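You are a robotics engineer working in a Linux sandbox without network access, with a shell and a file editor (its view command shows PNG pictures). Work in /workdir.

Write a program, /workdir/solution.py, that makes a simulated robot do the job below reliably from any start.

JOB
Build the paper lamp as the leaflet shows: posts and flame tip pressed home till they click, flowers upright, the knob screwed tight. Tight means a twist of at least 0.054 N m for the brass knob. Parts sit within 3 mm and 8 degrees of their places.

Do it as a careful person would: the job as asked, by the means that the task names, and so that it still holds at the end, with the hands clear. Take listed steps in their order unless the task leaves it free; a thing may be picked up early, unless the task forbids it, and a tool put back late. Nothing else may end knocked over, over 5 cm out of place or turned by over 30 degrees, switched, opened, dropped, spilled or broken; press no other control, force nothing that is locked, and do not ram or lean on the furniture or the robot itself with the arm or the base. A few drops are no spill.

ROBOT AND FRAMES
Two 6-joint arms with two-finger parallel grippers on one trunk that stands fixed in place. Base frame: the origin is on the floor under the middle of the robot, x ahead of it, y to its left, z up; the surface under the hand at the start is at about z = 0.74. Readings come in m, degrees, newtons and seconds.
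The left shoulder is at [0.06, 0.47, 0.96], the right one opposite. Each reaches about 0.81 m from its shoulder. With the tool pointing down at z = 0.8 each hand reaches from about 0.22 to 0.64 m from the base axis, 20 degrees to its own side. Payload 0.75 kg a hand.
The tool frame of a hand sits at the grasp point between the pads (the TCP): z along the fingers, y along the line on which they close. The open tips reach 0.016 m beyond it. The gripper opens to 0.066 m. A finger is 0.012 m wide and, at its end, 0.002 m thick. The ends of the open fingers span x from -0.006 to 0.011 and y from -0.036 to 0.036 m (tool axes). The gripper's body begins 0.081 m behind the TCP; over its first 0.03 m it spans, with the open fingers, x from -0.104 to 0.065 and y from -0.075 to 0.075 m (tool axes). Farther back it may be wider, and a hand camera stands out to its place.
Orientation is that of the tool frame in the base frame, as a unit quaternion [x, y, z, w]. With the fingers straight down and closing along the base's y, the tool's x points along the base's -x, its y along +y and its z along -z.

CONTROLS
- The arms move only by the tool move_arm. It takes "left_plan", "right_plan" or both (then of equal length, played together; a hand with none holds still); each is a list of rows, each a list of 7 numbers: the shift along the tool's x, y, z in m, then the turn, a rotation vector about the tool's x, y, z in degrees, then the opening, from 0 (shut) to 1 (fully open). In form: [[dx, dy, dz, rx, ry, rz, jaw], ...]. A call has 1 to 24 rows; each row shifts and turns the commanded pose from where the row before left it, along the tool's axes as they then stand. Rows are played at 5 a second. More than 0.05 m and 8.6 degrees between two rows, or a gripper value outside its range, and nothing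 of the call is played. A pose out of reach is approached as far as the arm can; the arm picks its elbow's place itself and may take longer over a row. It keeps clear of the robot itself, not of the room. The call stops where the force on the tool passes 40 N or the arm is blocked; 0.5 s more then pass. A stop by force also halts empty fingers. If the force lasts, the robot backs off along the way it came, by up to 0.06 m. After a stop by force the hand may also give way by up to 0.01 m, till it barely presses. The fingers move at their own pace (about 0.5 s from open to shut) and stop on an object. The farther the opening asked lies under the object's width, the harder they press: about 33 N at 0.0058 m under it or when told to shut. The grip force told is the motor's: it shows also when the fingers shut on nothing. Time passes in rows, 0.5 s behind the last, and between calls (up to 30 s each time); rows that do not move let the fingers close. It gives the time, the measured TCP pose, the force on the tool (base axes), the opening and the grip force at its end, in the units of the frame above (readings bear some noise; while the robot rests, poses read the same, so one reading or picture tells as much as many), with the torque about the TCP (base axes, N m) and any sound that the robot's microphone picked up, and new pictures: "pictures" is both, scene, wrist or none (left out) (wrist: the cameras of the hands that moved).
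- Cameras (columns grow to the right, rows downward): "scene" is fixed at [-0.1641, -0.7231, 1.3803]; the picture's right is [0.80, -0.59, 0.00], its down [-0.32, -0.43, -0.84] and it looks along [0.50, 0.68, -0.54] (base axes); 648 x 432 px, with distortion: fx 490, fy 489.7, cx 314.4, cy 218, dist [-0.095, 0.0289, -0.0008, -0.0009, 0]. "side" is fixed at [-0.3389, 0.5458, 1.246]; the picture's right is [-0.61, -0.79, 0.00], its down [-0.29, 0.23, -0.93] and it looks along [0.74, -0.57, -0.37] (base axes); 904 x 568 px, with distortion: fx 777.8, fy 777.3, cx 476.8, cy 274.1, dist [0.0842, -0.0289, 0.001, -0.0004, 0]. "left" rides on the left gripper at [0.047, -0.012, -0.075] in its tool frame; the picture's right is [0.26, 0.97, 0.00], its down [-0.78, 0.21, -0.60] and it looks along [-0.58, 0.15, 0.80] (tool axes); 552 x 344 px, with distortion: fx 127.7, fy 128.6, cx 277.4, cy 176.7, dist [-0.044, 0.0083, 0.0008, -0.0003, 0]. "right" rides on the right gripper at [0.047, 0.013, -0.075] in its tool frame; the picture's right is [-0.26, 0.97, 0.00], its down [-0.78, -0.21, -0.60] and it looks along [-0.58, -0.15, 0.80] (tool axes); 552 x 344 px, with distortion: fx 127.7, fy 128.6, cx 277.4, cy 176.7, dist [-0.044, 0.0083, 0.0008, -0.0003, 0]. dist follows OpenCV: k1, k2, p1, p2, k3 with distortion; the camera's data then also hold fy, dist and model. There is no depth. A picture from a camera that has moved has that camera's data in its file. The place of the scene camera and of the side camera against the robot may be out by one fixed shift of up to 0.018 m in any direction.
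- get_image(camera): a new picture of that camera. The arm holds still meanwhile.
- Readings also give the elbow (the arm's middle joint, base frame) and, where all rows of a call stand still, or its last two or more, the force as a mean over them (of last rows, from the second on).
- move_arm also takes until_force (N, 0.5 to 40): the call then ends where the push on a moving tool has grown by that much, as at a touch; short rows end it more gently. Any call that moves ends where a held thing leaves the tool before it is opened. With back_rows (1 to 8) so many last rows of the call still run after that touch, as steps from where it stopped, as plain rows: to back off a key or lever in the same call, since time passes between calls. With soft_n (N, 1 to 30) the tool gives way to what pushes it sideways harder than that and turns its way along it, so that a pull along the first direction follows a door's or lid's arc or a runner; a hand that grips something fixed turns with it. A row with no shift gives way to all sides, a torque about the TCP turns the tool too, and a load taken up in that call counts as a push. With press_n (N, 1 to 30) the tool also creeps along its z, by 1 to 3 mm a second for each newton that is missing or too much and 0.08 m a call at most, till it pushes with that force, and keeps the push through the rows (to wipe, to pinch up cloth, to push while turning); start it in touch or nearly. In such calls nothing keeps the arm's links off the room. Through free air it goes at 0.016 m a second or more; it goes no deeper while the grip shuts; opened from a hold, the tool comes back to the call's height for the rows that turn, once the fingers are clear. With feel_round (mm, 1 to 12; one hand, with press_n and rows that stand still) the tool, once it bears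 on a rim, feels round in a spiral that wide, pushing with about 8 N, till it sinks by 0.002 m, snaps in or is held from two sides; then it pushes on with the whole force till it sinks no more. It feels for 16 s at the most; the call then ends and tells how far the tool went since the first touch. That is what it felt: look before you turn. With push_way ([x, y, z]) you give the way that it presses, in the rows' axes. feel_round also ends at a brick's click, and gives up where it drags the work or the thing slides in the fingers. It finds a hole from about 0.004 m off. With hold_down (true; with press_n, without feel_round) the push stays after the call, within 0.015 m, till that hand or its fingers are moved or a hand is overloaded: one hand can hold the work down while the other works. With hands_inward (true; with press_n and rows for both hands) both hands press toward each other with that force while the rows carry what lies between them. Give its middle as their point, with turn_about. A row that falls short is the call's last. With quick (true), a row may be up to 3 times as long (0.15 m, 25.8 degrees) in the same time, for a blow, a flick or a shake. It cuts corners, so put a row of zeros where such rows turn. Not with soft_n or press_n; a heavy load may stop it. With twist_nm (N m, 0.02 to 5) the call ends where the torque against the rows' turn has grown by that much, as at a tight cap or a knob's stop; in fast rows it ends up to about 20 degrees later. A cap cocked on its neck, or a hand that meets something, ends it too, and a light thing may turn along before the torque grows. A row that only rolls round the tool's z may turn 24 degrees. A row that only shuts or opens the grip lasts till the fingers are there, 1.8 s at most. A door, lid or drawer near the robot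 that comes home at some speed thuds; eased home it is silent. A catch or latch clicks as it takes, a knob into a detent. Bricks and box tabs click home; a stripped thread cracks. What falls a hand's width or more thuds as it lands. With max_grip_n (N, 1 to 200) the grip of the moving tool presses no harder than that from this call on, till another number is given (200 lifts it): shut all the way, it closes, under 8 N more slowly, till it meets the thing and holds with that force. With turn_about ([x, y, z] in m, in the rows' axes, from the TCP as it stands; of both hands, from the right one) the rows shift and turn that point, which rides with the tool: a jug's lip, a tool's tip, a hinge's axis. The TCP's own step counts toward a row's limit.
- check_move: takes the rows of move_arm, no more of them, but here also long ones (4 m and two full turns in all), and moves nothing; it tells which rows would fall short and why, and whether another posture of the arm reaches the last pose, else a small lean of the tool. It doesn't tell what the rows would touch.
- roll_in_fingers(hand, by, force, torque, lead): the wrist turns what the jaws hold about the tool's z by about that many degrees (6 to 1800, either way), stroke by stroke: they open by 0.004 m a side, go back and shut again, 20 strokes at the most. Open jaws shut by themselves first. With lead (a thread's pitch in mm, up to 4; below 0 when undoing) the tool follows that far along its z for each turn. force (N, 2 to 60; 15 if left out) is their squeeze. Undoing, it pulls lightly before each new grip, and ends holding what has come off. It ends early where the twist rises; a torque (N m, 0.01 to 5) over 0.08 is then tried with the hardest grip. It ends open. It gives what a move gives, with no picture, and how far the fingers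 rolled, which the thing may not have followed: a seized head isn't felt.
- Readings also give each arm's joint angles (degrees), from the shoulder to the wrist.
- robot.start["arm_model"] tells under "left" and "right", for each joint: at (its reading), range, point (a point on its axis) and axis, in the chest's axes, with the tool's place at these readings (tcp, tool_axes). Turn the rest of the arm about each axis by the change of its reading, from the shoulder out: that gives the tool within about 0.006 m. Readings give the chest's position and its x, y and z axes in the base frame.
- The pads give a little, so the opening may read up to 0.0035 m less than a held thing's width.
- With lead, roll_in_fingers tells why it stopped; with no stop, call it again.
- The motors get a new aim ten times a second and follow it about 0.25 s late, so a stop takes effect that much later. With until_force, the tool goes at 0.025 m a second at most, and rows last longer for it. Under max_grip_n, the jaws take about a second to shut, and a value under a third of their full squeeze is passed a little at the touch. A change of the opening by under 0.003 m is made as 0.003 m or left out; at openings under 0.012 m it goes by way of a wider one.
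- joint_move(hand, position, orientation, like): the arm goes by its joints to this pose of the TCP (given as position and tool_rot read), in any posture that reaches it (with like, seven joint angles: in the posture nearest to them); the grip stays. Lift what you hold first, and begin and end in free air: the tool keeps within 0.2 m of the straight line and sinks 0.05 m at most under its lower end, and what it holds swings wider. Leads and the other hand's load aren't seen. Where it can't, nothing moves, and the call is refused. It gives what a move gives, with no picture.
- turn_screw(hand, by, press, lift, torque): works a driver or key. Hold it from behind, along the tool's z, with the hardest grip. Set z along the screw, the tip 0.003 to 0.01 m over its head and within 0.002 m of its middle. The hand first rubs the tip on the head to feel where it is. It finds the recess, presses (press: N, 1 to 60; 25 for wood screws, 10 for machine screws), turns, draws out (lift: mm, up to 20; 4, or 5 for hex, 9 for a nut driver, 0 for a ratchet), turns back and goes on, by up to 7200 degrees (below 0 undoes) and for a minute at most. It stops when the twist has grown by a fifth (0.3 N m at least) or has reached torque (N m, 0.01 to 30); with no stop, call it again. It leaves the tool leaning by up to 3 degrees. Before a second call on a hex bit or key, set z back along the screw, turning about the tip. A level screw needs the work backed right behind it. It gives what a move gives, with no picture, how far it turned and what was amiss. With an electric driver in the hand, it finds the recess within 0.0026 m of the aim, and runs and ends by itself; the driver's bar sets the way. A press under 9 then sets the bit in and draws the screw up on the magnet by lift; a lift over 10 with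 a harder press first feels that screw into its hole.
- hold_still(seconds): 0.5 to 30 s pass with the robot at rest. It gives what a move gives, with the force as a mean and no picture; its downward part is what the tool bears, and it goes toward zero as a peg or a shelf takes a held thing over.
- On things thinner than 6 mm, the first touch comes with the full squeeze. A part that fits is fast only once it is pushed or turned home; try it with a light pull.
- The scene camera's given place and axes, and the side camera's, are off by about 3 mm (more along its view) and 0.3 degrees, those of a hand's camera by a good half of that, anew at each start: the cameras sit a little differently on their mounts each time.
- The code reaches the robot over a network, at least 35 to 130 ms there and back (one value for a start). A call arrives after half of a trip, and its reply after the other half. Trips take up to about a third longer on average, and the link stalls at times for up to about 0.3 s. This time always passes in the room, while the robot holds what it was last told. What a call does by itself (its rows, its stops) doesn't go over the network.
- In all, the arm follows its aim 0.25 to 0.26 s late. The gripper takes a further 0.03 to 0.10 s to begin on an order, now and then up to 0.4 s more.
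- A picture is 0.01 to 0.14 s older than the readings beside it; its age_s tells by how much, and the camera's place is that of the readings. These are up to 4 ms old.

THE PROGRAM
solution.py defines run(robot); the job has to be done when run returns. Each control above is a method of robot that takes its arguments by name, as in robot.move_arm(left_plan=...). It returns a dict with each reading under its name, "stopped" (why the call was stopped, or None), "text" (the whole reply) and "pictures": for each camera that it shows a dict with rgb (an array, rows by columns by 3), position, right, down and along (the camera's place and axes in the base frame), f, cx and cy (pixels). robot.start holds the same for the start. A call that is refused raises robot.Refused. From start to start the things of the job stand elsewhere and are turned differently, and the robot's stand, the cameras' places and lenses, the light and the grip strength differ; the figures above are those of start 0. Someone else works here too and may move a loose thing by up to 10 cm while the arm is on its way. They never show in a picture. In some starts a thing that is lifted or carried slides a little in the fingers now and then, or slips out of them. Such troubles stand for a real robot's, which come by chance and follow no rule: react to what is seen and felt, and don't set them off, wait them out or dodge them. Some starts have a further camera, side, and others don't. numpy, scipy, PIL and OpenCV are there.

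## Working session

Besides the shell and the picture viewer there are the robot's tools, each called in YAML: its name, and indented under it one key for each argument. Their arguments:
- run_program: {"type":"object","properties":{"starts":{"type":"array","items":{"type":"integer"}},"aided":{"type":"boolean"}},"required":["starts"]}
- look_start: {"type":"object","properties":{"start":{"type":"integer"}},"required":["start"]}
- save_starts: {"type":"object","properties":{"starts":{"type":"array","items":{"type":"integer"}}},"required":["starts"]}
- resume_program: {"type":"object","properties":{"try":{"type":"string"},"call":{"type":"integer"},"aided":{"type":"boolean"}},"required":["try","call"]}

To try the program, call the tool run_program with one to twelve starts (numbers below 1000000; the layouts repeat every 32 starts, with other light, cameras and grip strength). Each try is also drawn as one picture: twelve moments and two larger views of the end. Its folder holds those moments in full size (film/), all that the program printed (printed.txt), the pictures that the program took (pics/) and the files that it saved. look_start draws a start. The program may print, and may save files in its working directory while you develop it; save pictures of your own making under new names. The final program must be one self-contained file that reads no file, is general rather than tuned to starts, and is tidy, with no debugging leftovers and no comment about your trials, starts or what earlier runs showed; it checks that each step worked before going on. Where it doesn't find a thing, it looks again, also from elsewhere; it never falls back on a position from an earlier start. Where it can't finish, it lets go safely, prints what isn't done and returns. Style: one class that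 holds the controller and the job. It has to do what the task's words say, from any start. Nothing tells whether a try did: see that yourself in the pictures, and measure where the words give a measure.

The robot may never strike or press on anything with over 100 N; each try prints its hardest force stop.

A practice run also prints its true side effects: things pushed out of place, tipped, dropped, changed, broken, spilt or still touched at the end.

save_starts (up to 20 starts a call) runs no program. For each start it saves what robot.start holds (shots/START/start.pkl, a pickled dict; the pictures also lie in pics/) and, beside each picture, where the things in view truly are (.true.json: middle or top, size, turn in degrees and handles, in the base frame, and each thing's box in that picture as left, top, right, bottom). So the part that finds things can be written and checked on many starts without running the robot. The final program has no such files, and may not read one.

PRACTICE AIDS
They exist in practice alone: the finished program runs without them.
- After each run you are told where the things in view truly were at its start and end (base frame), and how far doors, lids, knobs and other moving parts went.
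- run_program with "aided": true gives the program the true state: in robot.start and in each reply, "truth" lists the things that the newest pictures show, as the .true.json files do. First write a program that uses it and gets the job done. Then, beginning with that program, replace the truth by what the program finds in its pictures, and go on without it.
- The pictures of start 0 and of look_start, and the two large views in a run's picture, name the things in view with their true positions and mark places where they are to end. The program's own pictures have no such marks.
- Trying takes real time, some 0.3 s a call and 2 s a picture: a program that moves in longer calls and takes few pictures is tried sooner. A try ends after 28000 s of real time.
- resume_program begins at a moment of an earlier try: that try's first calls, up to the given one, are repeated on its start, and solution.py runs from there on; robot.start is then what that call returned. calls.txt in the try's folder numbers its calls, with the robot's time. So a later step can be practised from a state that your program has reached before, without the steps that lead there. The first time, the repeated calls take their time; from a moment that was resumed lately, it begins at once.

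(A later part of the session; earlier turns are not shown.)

```bash
cd /workdir && wc -l src/*.py && cat build.py && cat src/82_insert.py
```

```text
    51 src/10_head.py
   123 src/20_geom.py
   149 src/30_camera.py
   243 src/40_shape.py
    81 src/50_parts.py
   115 src/55_find.py
    51 src/57_holds.py
   295 src/60_arm.py
   109 src/70_see.py
   373 src/80_handle.py
   399 src/82_insert.py
   219 src/85_job.py
    11 src/90_run.py
  2219 total
import glob,sys
src=''.join(open(f).read() for f in sorted(glob.glob('/workdir/src/*.py')))
open('/workdir/dev/core.py','w').write(src)
if len(sys.argv)>1 and sys.argv[1]=='final': open('/workdir/solution.py','w').write(src)
elif len(sys.argv)>1: open('/workdir/solution.py','w').write(src+'\n\n'+open('/workdir/dev/hooks.py').read()+'\n\n'+open(f'/workdir/dev/{sys.argv[1]}.py').read())
compile(src,'core','exec')
    # Putting parts into the lamp.

    def see_lamp(self, views, shift=0.0015):
        """Measures where the lamp stands."""
        def fit(shift):
            found = fit_edges(views, self.lamp, leeway((shift, shift, 0.0004), 0.15, 500 * shift))
            note("lamp", found.quality, found.count, 1e3 * found.pose[:3, 3], deg(heading(found.pose)), found.sigma)
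            return found

        base = self.lamp[0]
        self.move_lamp(pose([*base.pose[:2, 3], MAT_Z], turn(Z * heading(base.pose))))
        best = fit(shift)
        if best.quality < 0.5 and shift < 0.006:
            best, shift = fit(0.006), 0.006
        base.sure = best.quality > 0.45
        if not base.sure:
            raise Stuck("the lamp is not where it was")
        self.move_lamp(best.pose)
        if shift > 0.004:
            self.move_lamp(fit(0.001).pose)

    def move_lamp(self, place):
        for thing in self.lamp:
            thing.pose = place @ thing.seat

    def offset(self, arm, seat):
        """How far the held part's origin is from its seat."""
        return arm.held.pose[:3, 3] - (self.lamp[0].pose @ seat)[:3, 3]

    def over(self, arm, seat, height, aside=(0, 0), lean=(0, 0, 0)):
        """The tool pose that has the held part this far over its seat, leaning by a rotation vector."""
        return twisted(self.lamp[0].pose @ seat, np.r_[aside, height, lean]) @ inverse(arm.grip)

    def sight(self, arm, watched=False):
        """Measures the lamp and the held part, also through the other hand's camera where that watches."""
        views = [self.look(each) for each in (arm, self.other(arm))[:1 + watched]]
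        self.see_lamp(views[-1:])
        if watched:
            own = fit_edges(views[:1], self.lamp, leeway((0.0015, 0.0015, 0.0004), 0.15, 0.75))
            self.move_lamp(own.pose if own.quality > 0.5 else self.lamp[0].pose)
            fit = fit_edges(views[1:], self.lamp, leeway(0.001, 0.2, 0.2), arm.held.pose[:3, 3])
            note("watcher", own.quality, own.count, own.amount, fit.quality, fit.count, fit.amount[:3])
            views[1].pose = inverse(fit.motion) @ views[1].pose if fit.quality > 0.4 else views[1].pose
            self.see_slide(arm, views[1])
        self.see_grip(arm, views)
        if norm(twist_between(arm.planned, arm.grip)[3:]) > rad(16):
            raise Stuck("the %s has swung round in the fingers" % arm.held.name)

    def height(self, arm, seat):
        return self.offset(arm, seat)[2]

    def lower(self, arm, seat, top, bottom, aside, lean, free):
        """Lowers the held part over its seat, from one height to another."""
        heights = np.linspace(top, bottom, int((top - bottom) / 0.002) + 2)
        self.creep(arm, [self.over(arm, seat, height, aside, lean) for height in heights], free)
        note("lower", 1e3 * (self.offset(arm, seat) - [*aside, bottom]), self.reply[arm.side + "_contact_force"])

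    def watch(self, arm, seat):
        """Brings the other hand's camera to where it sees the held part from the side; False where it has no room."""
        watcher, way = self.other(arm), arm.way
        lowest = self.through(arm, [self.over(arm, seat, way.rim - 0.005)])[0]
        point = apply(self.lamp[0].pose @ seat, Z * way.shown)
        self.set_opening(watcher, FULL_OPENING)
        for q in self.viewpoints(watcher, point, 0.12, (), self.tool(arm)[:3, 1]):
            if self.clearance(watcher, [q], beside=lowest)[0] > 0.02:
                self.travel(watcher, q)
                return True
        return False

    def enter(self, arm, seat, watched=False):
        """Finds the mouth of the seat: leaning, the part dips its lowest corner in, slides home and is righted."""
        way, outward = arm.way, (self.lamp[0].pose @ seat)[:3, 3] - SHOULDER[arm.side] - arm.errors[12:]
        corners = [self.lamp[0].pose[:3, :3] @ unit(np.array([*corner, 0])) for corner in CORNERS]
        toward = max(corners, key=lambda corner: corner @ outward - sum(
            self.solve(arm, self.over(arm, seat, height, lean=np.cross(Z, corner) * rad(way.lean + 2))) is None
            for height in (0, way.rim + 0.012)))
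        lean, clear = np.cross(Z, toward) * rad(way.lean), way.rim + 0.005
        for attempt in range(14):
            aside = self.random.normal(size=2) * min(attempt, 4) * 0.0003 - toward[:2] * way.lead
            self.lower(arm, seat, clear + 0.004, clear, aside, lean, True)
            self.sight(arm, watched)
            if norm(self.offset(arm, seat) - [*aside, clear]) > 0.005:
                continue
            self.lower(arm, seat, clear, way.rim - 0.003, aside, lean, False)
            for force in (0, 1, 2, 3):
                if not way.inside < self.height(arm, seat) < way.rim + 0.003:
                    break
                goal = self.over(arm, seat, way.rim - 0.004, aside + 1.6 * toward[:2] * way.lead, lean)
                self.glide(arm, goal, 0.002, push=force * (toward * way.lead * 400 - Z))
                note("slide", 1e3 * self.offset(arm, seat), self.reply[arm.side + "_contact_force"])
            if way.lean and self.height(arm, seat) < way.rim - 0.0005:
                self.glide(arm, self.over(arm, seat, way.inside - 0.0035), 0.002, push=-Z * 2.0)
                note("righted", 1e3 * self.offset(arm, seat), self.reply[arm.side + "_contact_force"])
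            self.sight(arm, watched)
            if self.height(arm, seat) < way.inside or arm.held.clicked:
                return
            self.rise(arm, 0.008)
        arm.awry = not watched
        raise Stuck("the %s does not find its seat" % arm.held.name)

    def plug(self, arm, seat):
        """Sets the flame on its peg: there it gives under a light push, or else takes the candle along when lifted."""
        way, upright = arm.way, np.zeros(3)
        self.lower(arm, seat, way.rim + 0.009, way.rim + 0.005, (0, 0), upright, True)
        for attempt in range(8):
            self.sight(arm)
            aside = self.random.normal(size=2) * min(attempt, 3) * 0.0003
            self.lower(arm, seat, way.rim + 0.004, way.rim - 0.002, aside, upright, False)
            heights = [self.height(arm, seat)]
            for force in (4, 7, 9):
                self.push_down(arm, self.over(arm, seat, 0, aside), force)
                heights.append(self.height(arm, seat))
                if heights[-1] < way.inside or min(max(heights), way.rim) - heights[-1] > 0.0009 or arm.held.clicked:
                    return
            for lift in (0.001, 0.002, 0.003):
                if self.height(arm, seat) < heights[-1] + 0.002:
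                    self.glide(arm, self.over(arm, seat, heights[-1] + 0.001 + lift), 0.002, free=False)
            if self.candle_hangs(arm) or arm.held.clicked:
                return self.glide(arm, self.over(arm, seat, way.rest), 0.002, free=False)
        arm.awry = True
        raise Stuck("the flame does not find its peg")

    def candle_hangs(self, arm):
        """Whether the candle is seen to stand higher than its place."""
        candle, view = self.lamp[-1], self.look(arm)
        fits = [fit_edges([view], [copy_at(candle, shifted(candle.pose, Z * lift))], leeway((0.001, 0.001, 0.0015), 2, 0),
                          arm.held.pose[:3, 3]) for lift in (0, 0.004, 0.008)]
        note("hangs", 1e3 * self.height(arm, SEATS["flame"][0]), *[(round(fit.quality, 2), round(float(1e3 * (fit.pose[2, 3] - candle.pose[2, 3])), 1)) for fit in fits])
        return max(fits, key=lambda fit: fit.quality).pose[2, 3] - candle.pose[2, 3] > 0.0015

    def pane_over(self, arm, seat, corner, tilt, swing=0.0):
        """The tool pose that has a pane's near lower corner this far from its groove's mouth, the far one tilted up."""
        place = pose(PANE_CORNERS[0] + corner + Z * HANDLING["pane"].rim, turn(Z * rad(swing)) @ turn(-Y * rad(tilt)))
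        return self.lamp[0].pose @ seat @ place @ pose(-PANE_CORNERS[0]) @ inverse(arm.grip)

    def pane_corners(self, arm, seat):
        """How far the held pane's lower corners are from the mouths of their grooves."""
        corners = apply(inverse(self.lamp[0].pose @ seat) @ arm.held.pose, PANE_CORNERS)
        return corners - PANE_CORNERS - Z * HANDLING["pane"].rim

    def hover(self, arm, seat, watched):
        """Holds the tilted pane over its near groove; True where the cameras then show it there."""
        self.creep(arm, [self.pane_over(arm, seat, Z * height, 5) for height in np.linspace(0.021, 0.015, 4)])
        self.sight(arm, watched)
        return norm(self.pane_corners(arm, seat)[0] - Z * 0.015) < 0.004

    def thread_near_corner(self, arm, seat, aim, spread):
        """Dips the tilted pane's near corner into its groove, and mends the aim; True where it sinks in."""
        wanted = np.array([0.0006, self.random.normal() * spread, 0.0])
        heights = np.linspace(0.013, -0.003, 8)
        self.creep(arm, [self.pane_over(arm, seat, wanted + aim + Z * height, 5) for height in heights], False)
        near = self.pane_corners(arm, seat)[0]
        note("near", 1e3 * near, 1e3 * wanted[1], 1e3 * aim)
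        aim[:2] = np.clip(aim - 0.3 * (near - wanted), -0.0012, 0.0012)[:2]
        return near[2] < -0.0012

    def thread_far_corner(self, arm, seat):
        """Levels the pane about its near corner; True where the far one has sunk into its groove as well."""
        for attempt in range(6):
            swing = self.random.normal() * min(attempt, 3) * 0.15
            self.glide(arm, self.pane_over(arm, seat, [0.0005, 0, -0.005], 5, swing), 0.003, free=False)
            if self.pane_corners(arm, seat)[0, 2] > -0.0025:
                return False
            tools = [self.pane_over(arm, seat, [-0.0005, 0, -0.005], tilt, swing) for tilt in np.linspace(5, 1, 6)]
            self.creep(arm, tools, False)
            note("far", 1e3 * self.pane_corners(arm, seat).ravel(), swing)
            if self.pane_corners(arm, seat)[1, 2] < -0.0018:
                return True
        return False

    def seen_in_grooves(self, arm, seat, count, watched):
        """Whether the cameras show so many of the pane's lower corners in their grooves."""
        self.sight(arm, watched)
        corners = self.pane_corners(arm, seat)[:count]
        note("corners", 1e3 * corners.ravel())
        return (np.abs(corners[:, :2]) < 0.0024).all() and (corners[:, 2] < -0.001).all()

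    def thread(self, arm, seat, watched):
        """Threads a pane into both grooves."""
        aim = np.zeros(3)
        for attempt in range(20):
            if (self.hover(arm, seat, watched) and self.thread_near_corner(arm, seat, aim, min(attempt, 4) * 0.00015)
                    and self.seen_in_grooves(arm, seat, 1, watched)
                    and self.thread_far_corner(arm, seat) and self.seen_in_grooves(arm, seat, 2, watched)):
                return
            self.glide(arm, shifted(self.tool(arm), Z * (0.021 - self.pane_corners(arm, seat)[:, 2].min())), 0.005, free=False)
        raise Stuck("the pane does not find its grooves")

    def let_down(self, arm, seat):
        """Lets a pane down its grooves, as far as the hand has room."""
        way = arm.way
        heights = np.arange(0.001, way.free + 0.001, 0.002)
        path = self.through(arm, [self.over(arm, seat, height) for height in heights])
        last = min(heights[self.clearance(arm, path, way.opening, [arm.held]) > 0.002], default=way.free)
        for height in (0.12, 0.102, 0.07, 0.035, last):
            self.glide(arm, self.over(arm, seat, height), 0.005, free=False)
            note("down", 1e3 * self.offset(arm, seat), 1e3 * height)
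            if self.height(arm, seat) > height + 0.006:
                raise Stuck("the pane jams in its grooves")

    def push_down(self, arm, goal, force):
        """Pushes with a force from where the hand is, straight over a tool pose."""
        self.follow(arm, self.through(arm, [shifted(goal, Z * (self.tool(arm)[2, 3] - goal[2, 3]))]), push=-Z * force)
        note("press", force, 1e3 * (self.tool(arm)[:3, 3] - goal[:3, 3]), self.reply[arm.side + "_contact_force"])

    def press(self, arm, goal, least, travel):
        """Pushes down toward a tool pose, ever harder, until it clicks or the hand slides off."""
        for force in range(least, 32, 3):
            self.push_down(arm, goal, force)
            miss = self.tool(arm)[:3, 3] - goal[:3, 3]
            if arm.held.clicked or miss[2] < -travel or norm(miss[:2]) > travel:
                break
        self.relax(arm)

    def held_stance(self, arm, seat):
        """The stance in which an arm can put its part in as it holds it, or None."""
        way = HANDLING[kind_of(arm.held)]
        place, grasp = shifted(self.lamp[0].pose @ seat, Z * way.free), inverse(arm.grip)
        if arm.way is not way or arm.awry or distance(arm.held.shape, apply(grasp, PADS)) > 0.002:
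            return None
        return self.stance(arm, arm.held, way, place, grasp, way.rim + 0.02 - way.free)

    def sits(self, arm, thing):
        """Looks at the part last put in, from several sides; False, and the part loose again, where it is not in its place."""
        way, views = HANDLING[kind_of(thing)], [self.look(arm)]
        spin, proud = 2 * (len(way.spins) < 5), way.rest if kind_of(thing) in PRESSING else 0
        self.lamp.pop()
        for _ in range(3):
            top = apply(self.lamp[0].pose @ thing.seat, Z * thing.shape.high[2])
            views += filter(None, [self.inspect(arm, top, 0.13, views, thing.pose[:3, 1])])
            self.see_lamp(views[-2:])
            thing.pose = self.lamp[0].pose @ shifted(thing.seat, Z * proud / 2)
            fit = fit_edges(views[-2:], [thing], leeway((0.001, 0.001, 0.004), 2, spin), middle_of(thing))
            for angle in range(6 * (fit.quality < 0.75)):
                guess = twisted(thing.pose, np.r_[0, 0, 0.003, rad(18) * np.cos(angle), rad(18) * np.sin(angle), 0])
                askew = fit_edges(views[-2:], [copy_at(thing, guess)], leeway(0.003, 8, spin), middle_of(thing))
                fit = askew if askew.quality > fit.quality + 0.08 and askew.count > fit.count else fit
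            off = twist_between(self.lamp[0].pose @ thing.seat, fit.pose)
            note("misfit", thing.name, fit.quality, fit.count, 1e3 * off[:3], deg(off[3:]), fit.sigma)
            if fit.quality > 0.5 and norm(off[:2]) < 0.003 and off[2] < 0.0028 + proud and norm(off[3:]) < rad(6):
                self.adopt(thing, shifted(thing.seat, Z * np.clip(off[2], 0, proud)))
                return True
        thing.pose, thing.sure = fit.pose, fit.quality > 0.6
        return False

    def adopt(self, thing, seat):
        """From now on the part moves with the lamp."""
        thing.seat = seat
        self.lamp.append(thing)
        self.move_lamp(self.lamp[0].pose)

    def put_in(self, stance, seat):
        """Puts the held part into its seat and lets go of it."""
        arm, way, seat = stance.arm, stance.way, seat @ stance.spin
        thing, kind = arm.held, kind_of(arm.held)
        self.make_room(arm)
        self.travel(arm, stance.path[0])
        arm.planned = arm.grip
        self.sight(arm)
        watched = kind in PASSING and self.watch(arm, seat)
        if watched:
            self.sight(arm, True)
        if kind == "pane":
            self.thread(arm, seat, watched)
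            self.make_room(arm)
            self.let_down(arm, seat)
        elif kind == "flame":
            self.plug(arm, seat)
        else:
            self.enter(arm, seat, watched)
            self.make_room(arm)
            self.glide(arm, self.over(arm, seat, way.rest - 0.001), 0.003, push=-Z * 1.0)
            note("in", 1e3 * self.offset(arm, seat))
        if kind in PRESSING and not thing.clicked:
            self.press(arm, self.over(arm, seat, 0), 10 if kind == "flame" else 4, 0.0035)
        if kind == "knob":
            self.start_thread(arm)
            seat = shifted(seat, Z * way.rest)
        self.adopt(thing, seat)
        self.let_go(arm)
        self.move_lamp(self.lamp[0].pose)

    def press_on_top(self, thing):
        """Pushes a post or the flame home from its top, where the fingers cannot slide."""
        way = PRESSING[kind_of(thing)]
        stance = self.best(self.stances(thing, way, thing.pose, 0.01), thing)
        arm, seat = stance.arm, thing.seat
        self.make_room(arm)
        self.take(thing, stance, leeway((0.0005, 0.0005, 0.0007), 1.2, 0.5), thing.pose[:3, 3])
        self.press(arm, self.over(arm, seat @ stance.spin, 0), 4, 0.012)
        self.let_go(arm)
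        self.move_lamp(self.lamp[0].pose)

    def drag_lamp(self, goal):
        """Slides the base over the mat by the candle in its ring."""
        base, candle, flame = self.lamp
        way, move = HANDLING["candle"], np.append(goal - base.pose[:2, 3], 0)
        ends = [(stance, self.solve(stance.arm, shifted(candle.pose @ stance.spin @ stance.grasp @ pose(-Z * 0.04), move)))
                for stance in self.stances(candle, way, candle.pose, 0.01)]
        stance = self.best([stance for stance, q in ends if q is not None and self.comfort(q) > 5
                            and self.clearance(stance.arm, [q], way.opening, self.lamp, alone=True)[0] > 0.01], candle)
        arm = stance.arm
        self.make_room(arm)
        self.take(candle, stance)
        seat, start, arm.planned = candle.seat @ stance.spin, shifted(self.tool(arm), -base.pose[:3, 3] * [1, 1, 0]), arm.grip
        self.lamp, flame.pose = [base], None
        try:
            for _ in range(16):
                move, before = np.append(goal - base.pose[:2, 3], 0), candle.pose[:3, 3]
                if norm(self.offset(arm, seat)) > 0.005:
                    self.rise(arm, 0.012)
                    self.enter(arm, seat)
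                    self.glide(arm, self.over(arm, seat, -0.001), 0.003, push=-Z * 1.0)
                elif norm(move) < 0.005:
                    break
                else:
                    step = unit(move) * min(norm(move) + 0.002, 0.02)
                    self.glide(arm, shifted(start, base.pose[:3, 3] * [1, 1, 0] + step), 0.003, push=2.5 * unit(move) - 3 * Z)
                    self.move_lamp(shifted(base.pose, (candle.pose[:3, 3] - before) * [1, 1, 0]))
                self.see_lamp([self.look(arm)], 0.003)
                note("drag", 1e3 * self.offset(arm, seat))
        finally:
            self.lamp = [base, candle, flame]
            self.move_lamp(base.pose)
        self.let_go(arm)
        self.see_lamp([self.look(arm)])

    # Screwing the knob on.

    def sweep(self, arm, knob, place, grasp):
        """The turns about the knob's axis, clockwise in order, through which an arm can carry a hold on it."""
        turns = [np.eye(4)]
        for sign in (1, -1):
            last = self.solve(arm, place @ grasp)
            for angle in range(10, 81, 10):
                each = pose((0, 0, 0), turn(Z * sign * rad(angle)))
                q = self.solve(arm, place @ each @ grasp)
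                if (q is None or last is None or self.comfort(q) < 8 or np.abs(q - last).max() > rad(35)
                        or self.clearance(arm, [q], HANDLING["knob"].opening, [knob], alone=True)[0] < 0.002):
                    break
                turns, last = [each, *turns] if sign > 0 else [*turns, each], q
        return turns

    def stroke(self, arm, tools, axis):
        """Turns the gripped knob, pressing lightly; gives the twist at the end, as read and from the wrist's lag."""
        self.follow(arm, self.through(arm, tools), push=-Z * 1.5)
        lever = self.tool(arm)[:3, 3] - axis
        moment = self.reply[arm.side + "_moment"] + np.cross(lever, self.reply[arm.side + "_contact_force"])
        return moment[2], twist_between(tools[-1], self.tool(arm))[5] * STIFFNESS[5]

    def start_thread(self, arm):
        place, grasp = arm.held.pose, inverse(arm.grip)
        tools = [place @ each @ grasp for each in self.sweep(arm, arm.held, place, grasp) if heading(each) <= 0]
        self.stroke(arm, tools, place[:3, 3])

    def see_knob(self, arm, knob):
        """Measures the lamp, and how far the knob still stands over the lid."""
        view = self.look(arm)
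        self.see_lamp([view])
        fit = fit_edges([view], [knob], leeway((0.0002, 0.0002, 0.0007), 0, 0))
        if fit.quality > 0.45:
            knob.seat = shifted(knob.seat, Z * (fit.pose[2, 3] - knob.pose[2, 3]))
            self.move_lamp(self.lamp[0].pose)
        note("knob", fit.quality, 1e3 * (knob.seat[2, 3] - SEATS["knob"][0][2, 3]))
        return knob.seat[2, 3] - SEATS["knob"][0][2, 3]

    def tighten(self, knob):
        """Screws the knob down stroke by stroke; the grip is so light that it slips before the lamp turns along."""
        way = HANDLING["knob"]
        choices = [(stance, self.sweep(stance.arm, knob, knob.pose @ stance.spin, stance.grasp))
                   for stance in self.stances(knob, way, knob.pose, 0.01)]
        stance, turns = self.best(sorted(choices, key=lambda each: each[0].cost + 20 / len(each[1])), knob)
        arm, twists, step = stance.arm, self.twists, PITCH * (len(turns) - 1) / 36
        self.make_room(arm)
        arm.way = way
        self.set_opening(arm, way.opening)
        self.travel(arm, stance.path[2])
        self.see_knob(arm, knob)
        self.glide(arm, knob.pose @ stance.spin @ stance.grasp, 0.008)
        done = len(turns) - sum(heading(each) < 0 for each in turns)
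        for _ in range(int(0.011 / max(step, 1e-4))):
            gap = self.see_knob(arm, knob)
            tools = [knob.pose @ stance.spin @ each @ stance.grasp for each in turns]
            self.follow(arm, self.through(arm, tools[:done][::-1]))
            self.settle(arm, tools[0], 0.0012, 3)
            self.set_opening(arm, 0.0, max_grip_n=SCREWING_GRIP)
            if abs(arm.width - way.width) > 0.004:
                raise Stuck("the fingers did not get hold of the knob")
            twists.append(self.stroke(arm, tools, knob.pose[:3, 3]))
            note("stroke", len(turns), *twists[-1], arm.squeeze, arm.width)
            self.relax(arm)
            self.set_opening(arm, way.opening, max_grip_n=200)
            knob.seat, done = shifted(knob.seat, -Z * min(step, max(gap, 0))), len(turns)
            if len(twists) > 6 and gap < 0.0018:
                read, felt = (twists[-3:] - np.median(twists[:int(len(twists) * 0.6)], axis=0)).T
                if read[1:].mean() > TIGHT and felt[1:].min() > 1.6 * TIGHT and felt.mean() > 1.9 * TIGHT:
                    print("The knob is tight, with about %.2f N m." % felt[1:].mean())
                    return self.let_go(arm)
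        raise Stuck("the knob does not get tight")
```

```bash
cd /workdir && cat src/85_job.py src/90_run.py src/10_head.py && cat dev/hooks.py dev/full.py
```

```text
    # The job.

    def add(self, name, shape, place=None):
        self.things.append(make_thing(name, shape, place))
        return self.things[-1]

    def built_in(self, thing):
        return any(thing is part for part in self.lamp)

    def loose(self, kind):
        return [thing for thing in self.things if kind_of(thing) == kind and not self.built_in(thing)]

    def take_stock(self):
        """Calibrates both arms while they look over the board, and finds the parts."""
        self.find_board()
        base = self.add("base", BASE, pose(Z * MAT_Z))
        base.seat, base.sure, self.lamp = np.eye(4), True, [base]
        for count, (slot, bed) in enumerate(zip(SLOTS, BEDS), 1):
            self.add("pane %d" % count, PANE, slot).sure = True
            self.add("post %d" % count, POST, bed).sure = True
        views = []
        for arm in (self.right, self.left):
            self.park(self.other(arm))
            views += self.calibrate(arm, SURVEY[arm.side])
        for name, shape in (("lid", LID), ("candle", CANDLE), ("flame", FLAME), ("knob", KNOB)):
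            thing = self.add(name, shape)
            for fit in sightings(views, thing)[:1]:
                note("found", name, fit.quality, fit.contrast, 1e3 * apply(fit.pose, shape.middle))
                thing.pose = fit.pose
                for view in views:
                    view.blockers.append(make_thing(name, shape, fit.pose, 0.002))
        with contextlib.suppress(Stuck):
            self.see_lamp(views, 0.003)

    def site_cost(self, site):
        """How hard the rest of the lamp would be to build at a site."""
        place, cost = pose([*site, MAT_Z]), 0.0
        for kind, feeder in (("post", self.right), ("pane", self.left), ("lid", self.right)):
            way, thing = HANDLING[kind], self.loose(kind)[0]
            for seat in SEATS[kind]:
                stances = self.stances(thing, way, shifted(place @ seat, Z * way.free), way.rim + 0.02 - way.free, self.lamp)
                cost += min([each.cost ** 2 + (each.arm is not feeder) * (0.4 if kind in PASSING else 9) for each in stances],
                            default=20)
        return cost

    def choose_site(self):
        """Where the lamp is best built: where it stands, unless the arms reach it badly there."""
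        here = self.lamp[0].pose[:2, 3]
        sites = [here] + [np.array([x, y]) for x in (0, -0.045, -0.086) for y in (-0.033, 0, 0.033)]
        costs = [self.site_cost(site) + 2 * (site is not here) + 15 * norm(site - here) for site in sites]
        note("sites", np.array(costs))
        return sites[int(np.argmin(costs))]

    def prepare_site(self):
        """Draws the base within easy reach, and sees to it that the knob can still be had once the lamp stands."""
        site, base, knob = self.choose_site(), self.lamp[0], self.loose("knob")[0]
        here = base.pose[:2, 3]
        ghosts = [make_thing("lamp", FINISHED, shifted(base.pose, np.append(way * (site - here), 0))) for way in (1, 0.5, 0)]
        self.find(knob)
        for _ in range(3):
            takes = self.takes(knob)
            self.things += ghosts
            try:
                places = self.stances(knob, HANDLING["knob"], ghosts[0].pose @ SEATS["knob"][0], 0.03, ghosts[1:])
                route = self.pair(self.at_rest(knob), places)
                if not places or (route and route.cost < 3 and self.gap_round(knob, knob.pose, ghosts) > 0.022):
                    break
                route = self.stopover(knob, takes, places)
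            finally:
                del self.things[-len(ghosts):]
            if route:
                self.relay(knob, route)
            elif not takes:
                self.rake(knob)
        if norm(site - here) > 0.01:
            self.drag_lamp(site)

    def fetch(self, thing, seat):
        """Picks a part up, after moving it to a handier place where that is needed."""
        if not thing.sure:
            self.find(thing)
        route = self.route(thing, seat)
        for _ in range(3):
            detour = None if route and route.cost < 2.6 else self.stopover(thing, self.takes(thing), self.at_seat(thing, seat))
            if detour and (not route or route.cost > detour.onward + detour.take.cost / 2 + 0.8):
                self.relay(thing, detour)
            elif not route and kind_of(thing) not in PASSING:
                self.rake(thing)
            else:
                break
            route = self.route(thing, seat)
        if not route:
            raise Stuck("the %s is out of reach" % thing.name)
        note("route", thing.name, route.cost, route.take.arm.side, route.place.arm.side,
             deg(np.arccos(-route.take.grasp[2, 2])), deg(np.arccos(-route.place.grasp[2, 2])))
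        self.pick_up(thing, route.take)

    def get_ready(self, thing, seat):
        """Gets a part into a hand that can put it in; gives that hand's stance at the seat."""
        kind = kind_of(thing)
        for _ in range(5):
            arm = self.left if self.left.held is thing else self.right
            if arm.held is None:
                self.fetch(thing, seat)
                continue
            stance = self.held_stance(arm, seat)
            if stance:
                return stance
            if kind in PASSING:
                stances = self.at_seat(thing, seat)
                holds = [(each.way, each.grasp) for each in stances if each.arm is not arm and each.cost < stances[0].cost + 2]
                self.hand_over(arm, holds + [(PASSING[kind], grasp) for _, grasp in PASSING[kind].holds])
            else:
                self.put_aside(arm)
        raise Stuck("the %s cannot be held so that it goes in" % thing.name)

    def install(self, thing, seat):
        """Takes a part from wherever it has got to into its seat, and makes it fast."""
        kind = kind_of(thing)
        if self.built_in(thing):
            arm = self.nearest_arm(middle_of(thing))
            self.make_room(arm)
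        else:
            stance = self.get_ready(thing, seat)
            arm = stance.arm
            self.put_in(stance, seat)
        if kind == "flame":
            self.secure_candle(arm)
        if not (thing.clicked and kind in PRESSING or self.sits(arm, thing)):
            raise Stuck("the %s does not sit in its place" % thing.name)
        if kind in PRESSING:
            for _ in range(3):
                if not thing.clicked:
                    self.press_on_top(thing)
            if not thing.clicked:
                print("No click was heard from the %s, though it was pressed hard." % thing.name)
            thing.seat = shifted(thing.seat, Z * (seat[2, 3] - thing.seat[2, 3]))
            self.move_lamp(self.lamp[0].pose)
        if kind == "knob":
            self.tighten(thing)

    def secure_candle(self, arm):
        """Puts the candle back into its ring where plugging the flame on has dislodged it."""
        flame = self.lamp.pop()
        candle = self.lamp[-1]
        if not self.sits(arm, candle):
            flame.pose = None
            self.persist(self.install, candle, SEATS["candle"][0])
        self.adopt(flame, flame.seat)

    def next_part(self, kind, seat):
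        """Of the like parts that are left, the one that is easiest to bring to a seat."""
        parts = self.loose(kind)
        if len(parts) == 1:
            return parts[0]
        routes = [self.route(part, seat) if part.sure else None for part in parts]
        return parts[int(np.argmin([route.cost + 0.1 * k if route else np.inf for k, route in enumerate(routes)]))]

    def withdraw(self, arm):
        """Backs a hand away from what it is close to; one that holds a built-in part lets go first."""
        if self.emptied(arm):
            arm.held = None
        if arm.held is not None and not self.built_in(arm.held):
            self.lift_clear(arm)
        elif arm.held is not None or self.clearance(arm, [arm.q])[0] < 0.015:
            self.let_go(arm)
            self.move_lamp(self.lamp[0].pose)

    def persist(self, step, *arguments, tries=6):
        """Does a step, and after a mishap frees the hands, looks again and begins it anew."""
        for attempt in range(tries):
            try:
                if not self.lamp[0].sure:
                    self.find_lamp()
                return step(*arguments)
            except (Stuck, self.robot.Refused) as reason:
                print("Trouble: %s." % reason)
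                note("TROUBLE", reason)
                for arm in self.arms:
                    with contextlib.suppress(Stuck, self.robot.Refused):
                        self.withdraw(arm)
                if attempt == tries - 1:
                    raise Stuck(reason) from None

    def find_lamp(self):
        """Looks for the lamp where it stood, then wherever the base may show."""
        base = self.lamp[0]
        last = base.pose
        for views in self.search(middle_of(base)):
            for guess in [last] + [fit.pose for fit in sightings(views, base)[:2]]:
                angle = heading(last) + wrap(heading(guess) - heading(last), np.pi / 2)
                self.move_lamp(pose(guess[:3, 3], turn(Z * angle)))
                with contextlib.suppress(Stuck):
                    return self.see_lamp(views, 0.006)
            self.move_lamp(last)
        raise Stuck("the lamp is not to be found")

    def build(self):
        self.take_stock()
        for kind, seats in SEATS.items():
            if kind == "post":
                self.persist(self.prepare_site)
            for seat in seats:
                self.persist(self.install, self.next_part(kind, seat), seat)
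                checkpoint(self, kind)

    def left_to_do(self):
        steps = [kind for kind, seats in SEATS.items() for _ in seats]
        return [*steps[max(len(self.lamp) - 1, 0):], "tightening the knob"]

    def finish(self):
        """Puts down what is still held and takes both hands away."""
        for arm in self.arms:
            with contextlib.suppress(Stuck, self.robot.Refused):
                if arm.held is not None:
                    self.put_aside(arm)
            with contextlib.suppress(Stuck, self.robot.Refused):
                self.park(arm)


def run(robot):
    builder = LampBuilder(robot)
    try:
        builder.build()
        print("The lamp is built.")
    except (Stuck, robot.Refused) as reason:
        print("Not finished, because %s. Not done: %s." % (reason, ", ".join(builder.left_to_do())))
    finally:
        builder.finish()
"""Builds the paper lamp of the leaflet with two soft-jointed arms.

The hand cameras find their true poses on the grid of the craft board, which
calibrates the arms. Parts are found by fitting edge models to the pictures.
The right arm assembles; the left arm feeds it and watches the insertions.
"""
import contextlib
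import functools
import itertools
from types import SimpleNamespace as Record

import cv2
import numpy as np
from scipy.spatial import ConvexHull
from scipy.spatial.distance import cdist
from scipy.spatial.transform import Rotation

rad, deg, norm = np.radians, np.degrees, np.linalg.norm
X, Y, Z = np.eye(3)

# The arms (m, rad, N m / rad).
SHOULDER = {"left": np.array([0.06, 0.47, 0.96]), "right": np.array([0.06, -0.47, 0.96])}
MIRROR = {"left": -1.0, "right": 1.0}
UPPER_ARM, FOREARM, HAND = 0.30585, 0.3, 0.1997
ELBOW_BEND = np.arctan2(0.05955, 0.3)
JOINT_LOW = rad([-170, -100, 22, -170, -100, -170])
JOINT_HIGH = rad([170, 68, 170, 170, 120, 170])
STIFFNESS = np.array([43.0, 265.0, 227.0, 78.0, 37.0, 10.4])
LINK_WEIGHTS = 9.81 * np.array([0.8, 0.85, 0.9])
SAG = rad([0.0, -0.138, -0.108, -0.556, -0.357, 0.0])
DEAD_BAND = rad([0.146, 0.177, 0.43, 0.176, 0.207, 0.184])
BAND_GROWTH = rad([0.0, 0.086, 0.0, 0.1, 0.04, 0.0])
FULL_OPENING = 0.066
PADS = np.array([0.004, 0.0, 0.011])  # where the fingers bear on a part, in the tool frame
MODEL_SCATTER = np.diag(np.r_[[0.0006] * 3, rad([0.15] * 3)] ** 2)

# A finger, from its inner tip's plane outward: two convex bodies and its outline as the hand camera sees it.
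FINGER_BODIES = [1e-3 * np.array(corners) for corners in (
    [(x, y, 16) for x in (-0.6, 9.3) for y in (0, 1.6)]
    + [(20.4, 21, -35), (23, 5, -40), (-23.7, 6.3, -50), (-20, 6, -59), (-22, 25, -59), (24, 25, -59)],
    [(x, y, z) for x, z in ((22, -42), (28.5, -47.5), (31, -54), (20, -82), (-20, -82), (-20, -58)) for y in (5.5, 26)])]
FINGER_OUTLINE = 1e-3 * np.array([[(-2.4, 0.5, 10.7), (-22.5, 6.0, -46.7)], [(2, 0, 16), (7, 0, 16)],
                                  [(9.6, 2.2, 14.5), (14.3, 10.3, -7)]])

# The board's frame has the base frame's axes and heights; its origin is under the lamp base's place on the mat.
DESK_Z, MAT_Z, GRID = 0.74, 0.748, 0.02
MAT_MIDDLE, MAT_HALF = np.array([-0.035, 0.0]), np.array([0.12, 0.44])
DESK_EDGE = -0.19
BLOOM = 0.3  # how far, in pixels, bright areas may spread over their edges
SURVEY = {"right": [(-0.07, -0.1), (-0.06, -0.3), (-0.03, -0.4), (-0.02, -0.15), (-0.1, 0.0)],
          "left": [(-0.1, 0.15), (-0.1, 0.33), (0.0, 0.36), (-0.1, 0.2), (-0.1, 0.03)]}
import pickle,time,sys,traceback
np.set_printoptions(precision=2,suppress=True,linewidth=200,floatmode='fixed',sign=' ')
def mmdeg(t): return np.r_[t[:3]*1000,deg(t[3:])]
_LOG=open('log.txt','w'); VIEWS=[]; J=[None]
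def say(*a):
    print('[%6.1f #%d]'%(J[0].reply.get('time_s',0) if J[0] else 0,CALLS[0]),*a,file=_LOG,flush=True)
CALLS=[0]
def note(*a): say('  ',*[round(float(x),4 if abs(x)<0.1 else 2) if isinstance(x,(float,np.floating)) else x for x in a])
class Spy:
    def __init__(s,r): s.r=r; s.start=r.start; s.Refused=r.Refused; s.truth=r.start.get('truth')
    def __getattr__(s,n):
        f=getattr(s.r,n)
        def g(**k):
            CALLS[0]+=1; out=f(**k)
            if out.get('truth'): s.truth=out['truth']
            known=('time_s','left_','right_','chest','left joints allow','right joints allow','stops so far')
            extra=[l for l in out['text'].split('\n') if not l.startswith(known)] if n!='get_image' else []
            if n=='check_move':
                if 'fall short' in out['text']: say('   !! check',out['text'][:160])
                return out
            if out.get('stopped') or extra: say('   !!',n,out.get('stopped'),extra)
            return out
        return g
def pack(v): return dict(rgb=v.rgb.astype(np.uint8),pose=v.pose,focal=v.focal,centre=v.centre,lens=v.lens,free=np.packbits(v.free>0.99),grey=v.grey,opening=v.opening,sure=v.sure,
    blockers=[(b.name,b.pose,b.grow) for b in v.blockers])
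_look=LampBuilder.look
def look(s,arm):
    cam=s.camera_at(arm,arm.q); v=_look(s,arm); v.n=len(VIEWS)
    VIEWS.append(dict(pack(v),side=arm.side,eye=arm.eye,call=CALLS[0],truth=s.robot.truth,held=arm.held and arm.held.name,grip=arm.grip,tool=s.tool(arm),lamp=[t.name for t in s.lamp]))
    say('   look',v.n,arm.side,'sure' if v.sure else 'UNSURE',mmdeg(twist_between(cam,v.pose))); return v
LampBuilder.look=look
MOVES=[]; _send=LampBuilder.send; _follow=LampBuilder.follow; _CUR=[None]
def send(s,arm,aims,opening=None,**o):
    r=dict(side=arm.side,aim0=arm.aim.copy(),aims=np.array(aims),q0=arm.q.copy(),held=arm.held and arm.held.name,follow=_CUR[0]); _CUR[0]=None
    try: _send(s,arm,aims,opening,**o)
    finally: MOVES.append(dict(r,q=arm.q.copy(),call=CALLS[0],force=s.reply[arm.side+'_contact_force'],stopped=s.reply.get('stopped')))
def follow(s,arm,path,opening=None,push=None,free=True,**o):
    _CUR[0]=dict(path=np.array(path),push=push,free=free); _follow(s,arm,path,opening,push,free,**o)
LampBuilder.send=send; LampBuilder.follow=follow
def checkpoint(j,kind): save(j,'%02d'%len(j.lamp))
def F(j,arm): return j.reply[arm.side+'_contact_force']
def guarded(fn):
    def run(robot):
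        if globals().get('RESUME'):
            j=J[0]=object.__new__(LampBuilder); d,CALLS[0]=pickle.load(open('/workdir/runs/'+RESUME,'rb')); vars(j).update(d); j.robot=Spy(robot)
            for a in j.arms: a.way=getattr(a,'way',HANDLING['candle'])
            for t in j.things: t.clicked=getattr(t,'clicked',False)
            for t in [*j.things,j.board]: t.shape=globals()[kind_of(t).upper()]
        else: j=J[0]=LampBuilder(Spy(robot))
        try: fn(j)
        except Exception: say(traceback.format_exc()); print(traceback.format_exc()[-100:])
        pickle.dump(VIEWS,open('views.pkl','wb')); pickle.dump(MOVES,open('moves.pkl','wb'))
    return run
def save(j,tag):
    r=j.robot; j.robot=None; rp=j.reply; j.reply={k:v for k,v in rp.items() if k!='pictures'}
    masks=[a.masks for a in j.arms]
    for a in j.arms: a.masks={}
    pickle.dump((vars(j),CALLS[0]),open(f'state_{tag}.pkl','wb')); j.robot=r; j.reply=rp
    for a,m in zip(j.arms,masks): a.masks=m
    say('SAVED',tag,CALLS[0])
def truth(j,name): return [t for t in j.robot.truth if t['name']==name]
LampBuilder.named=lambda s,k:[t for t in s.things if kind_of(t)==k]
@guarded
def run(j):
    try:
        if not globals().get('RESUME'): j.build()
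        else:
            steps=[(k,s) for k,ss in SEATS.items() for s in ss]
            for n in range(len(j.lamp)-1,len(steps)):
                k,s=steps[n]
                if n==2: j.persist(j.prepare_site)
                j.persist(j.install,j.next_part(k,s),s); checkpoint(j,k)
        say('ALL DONE')
    except Stuck as e: say('GAVE UP',e,traceback.format_exc()[-600:]); print('GAVE UP',e)
    j.finish()
```

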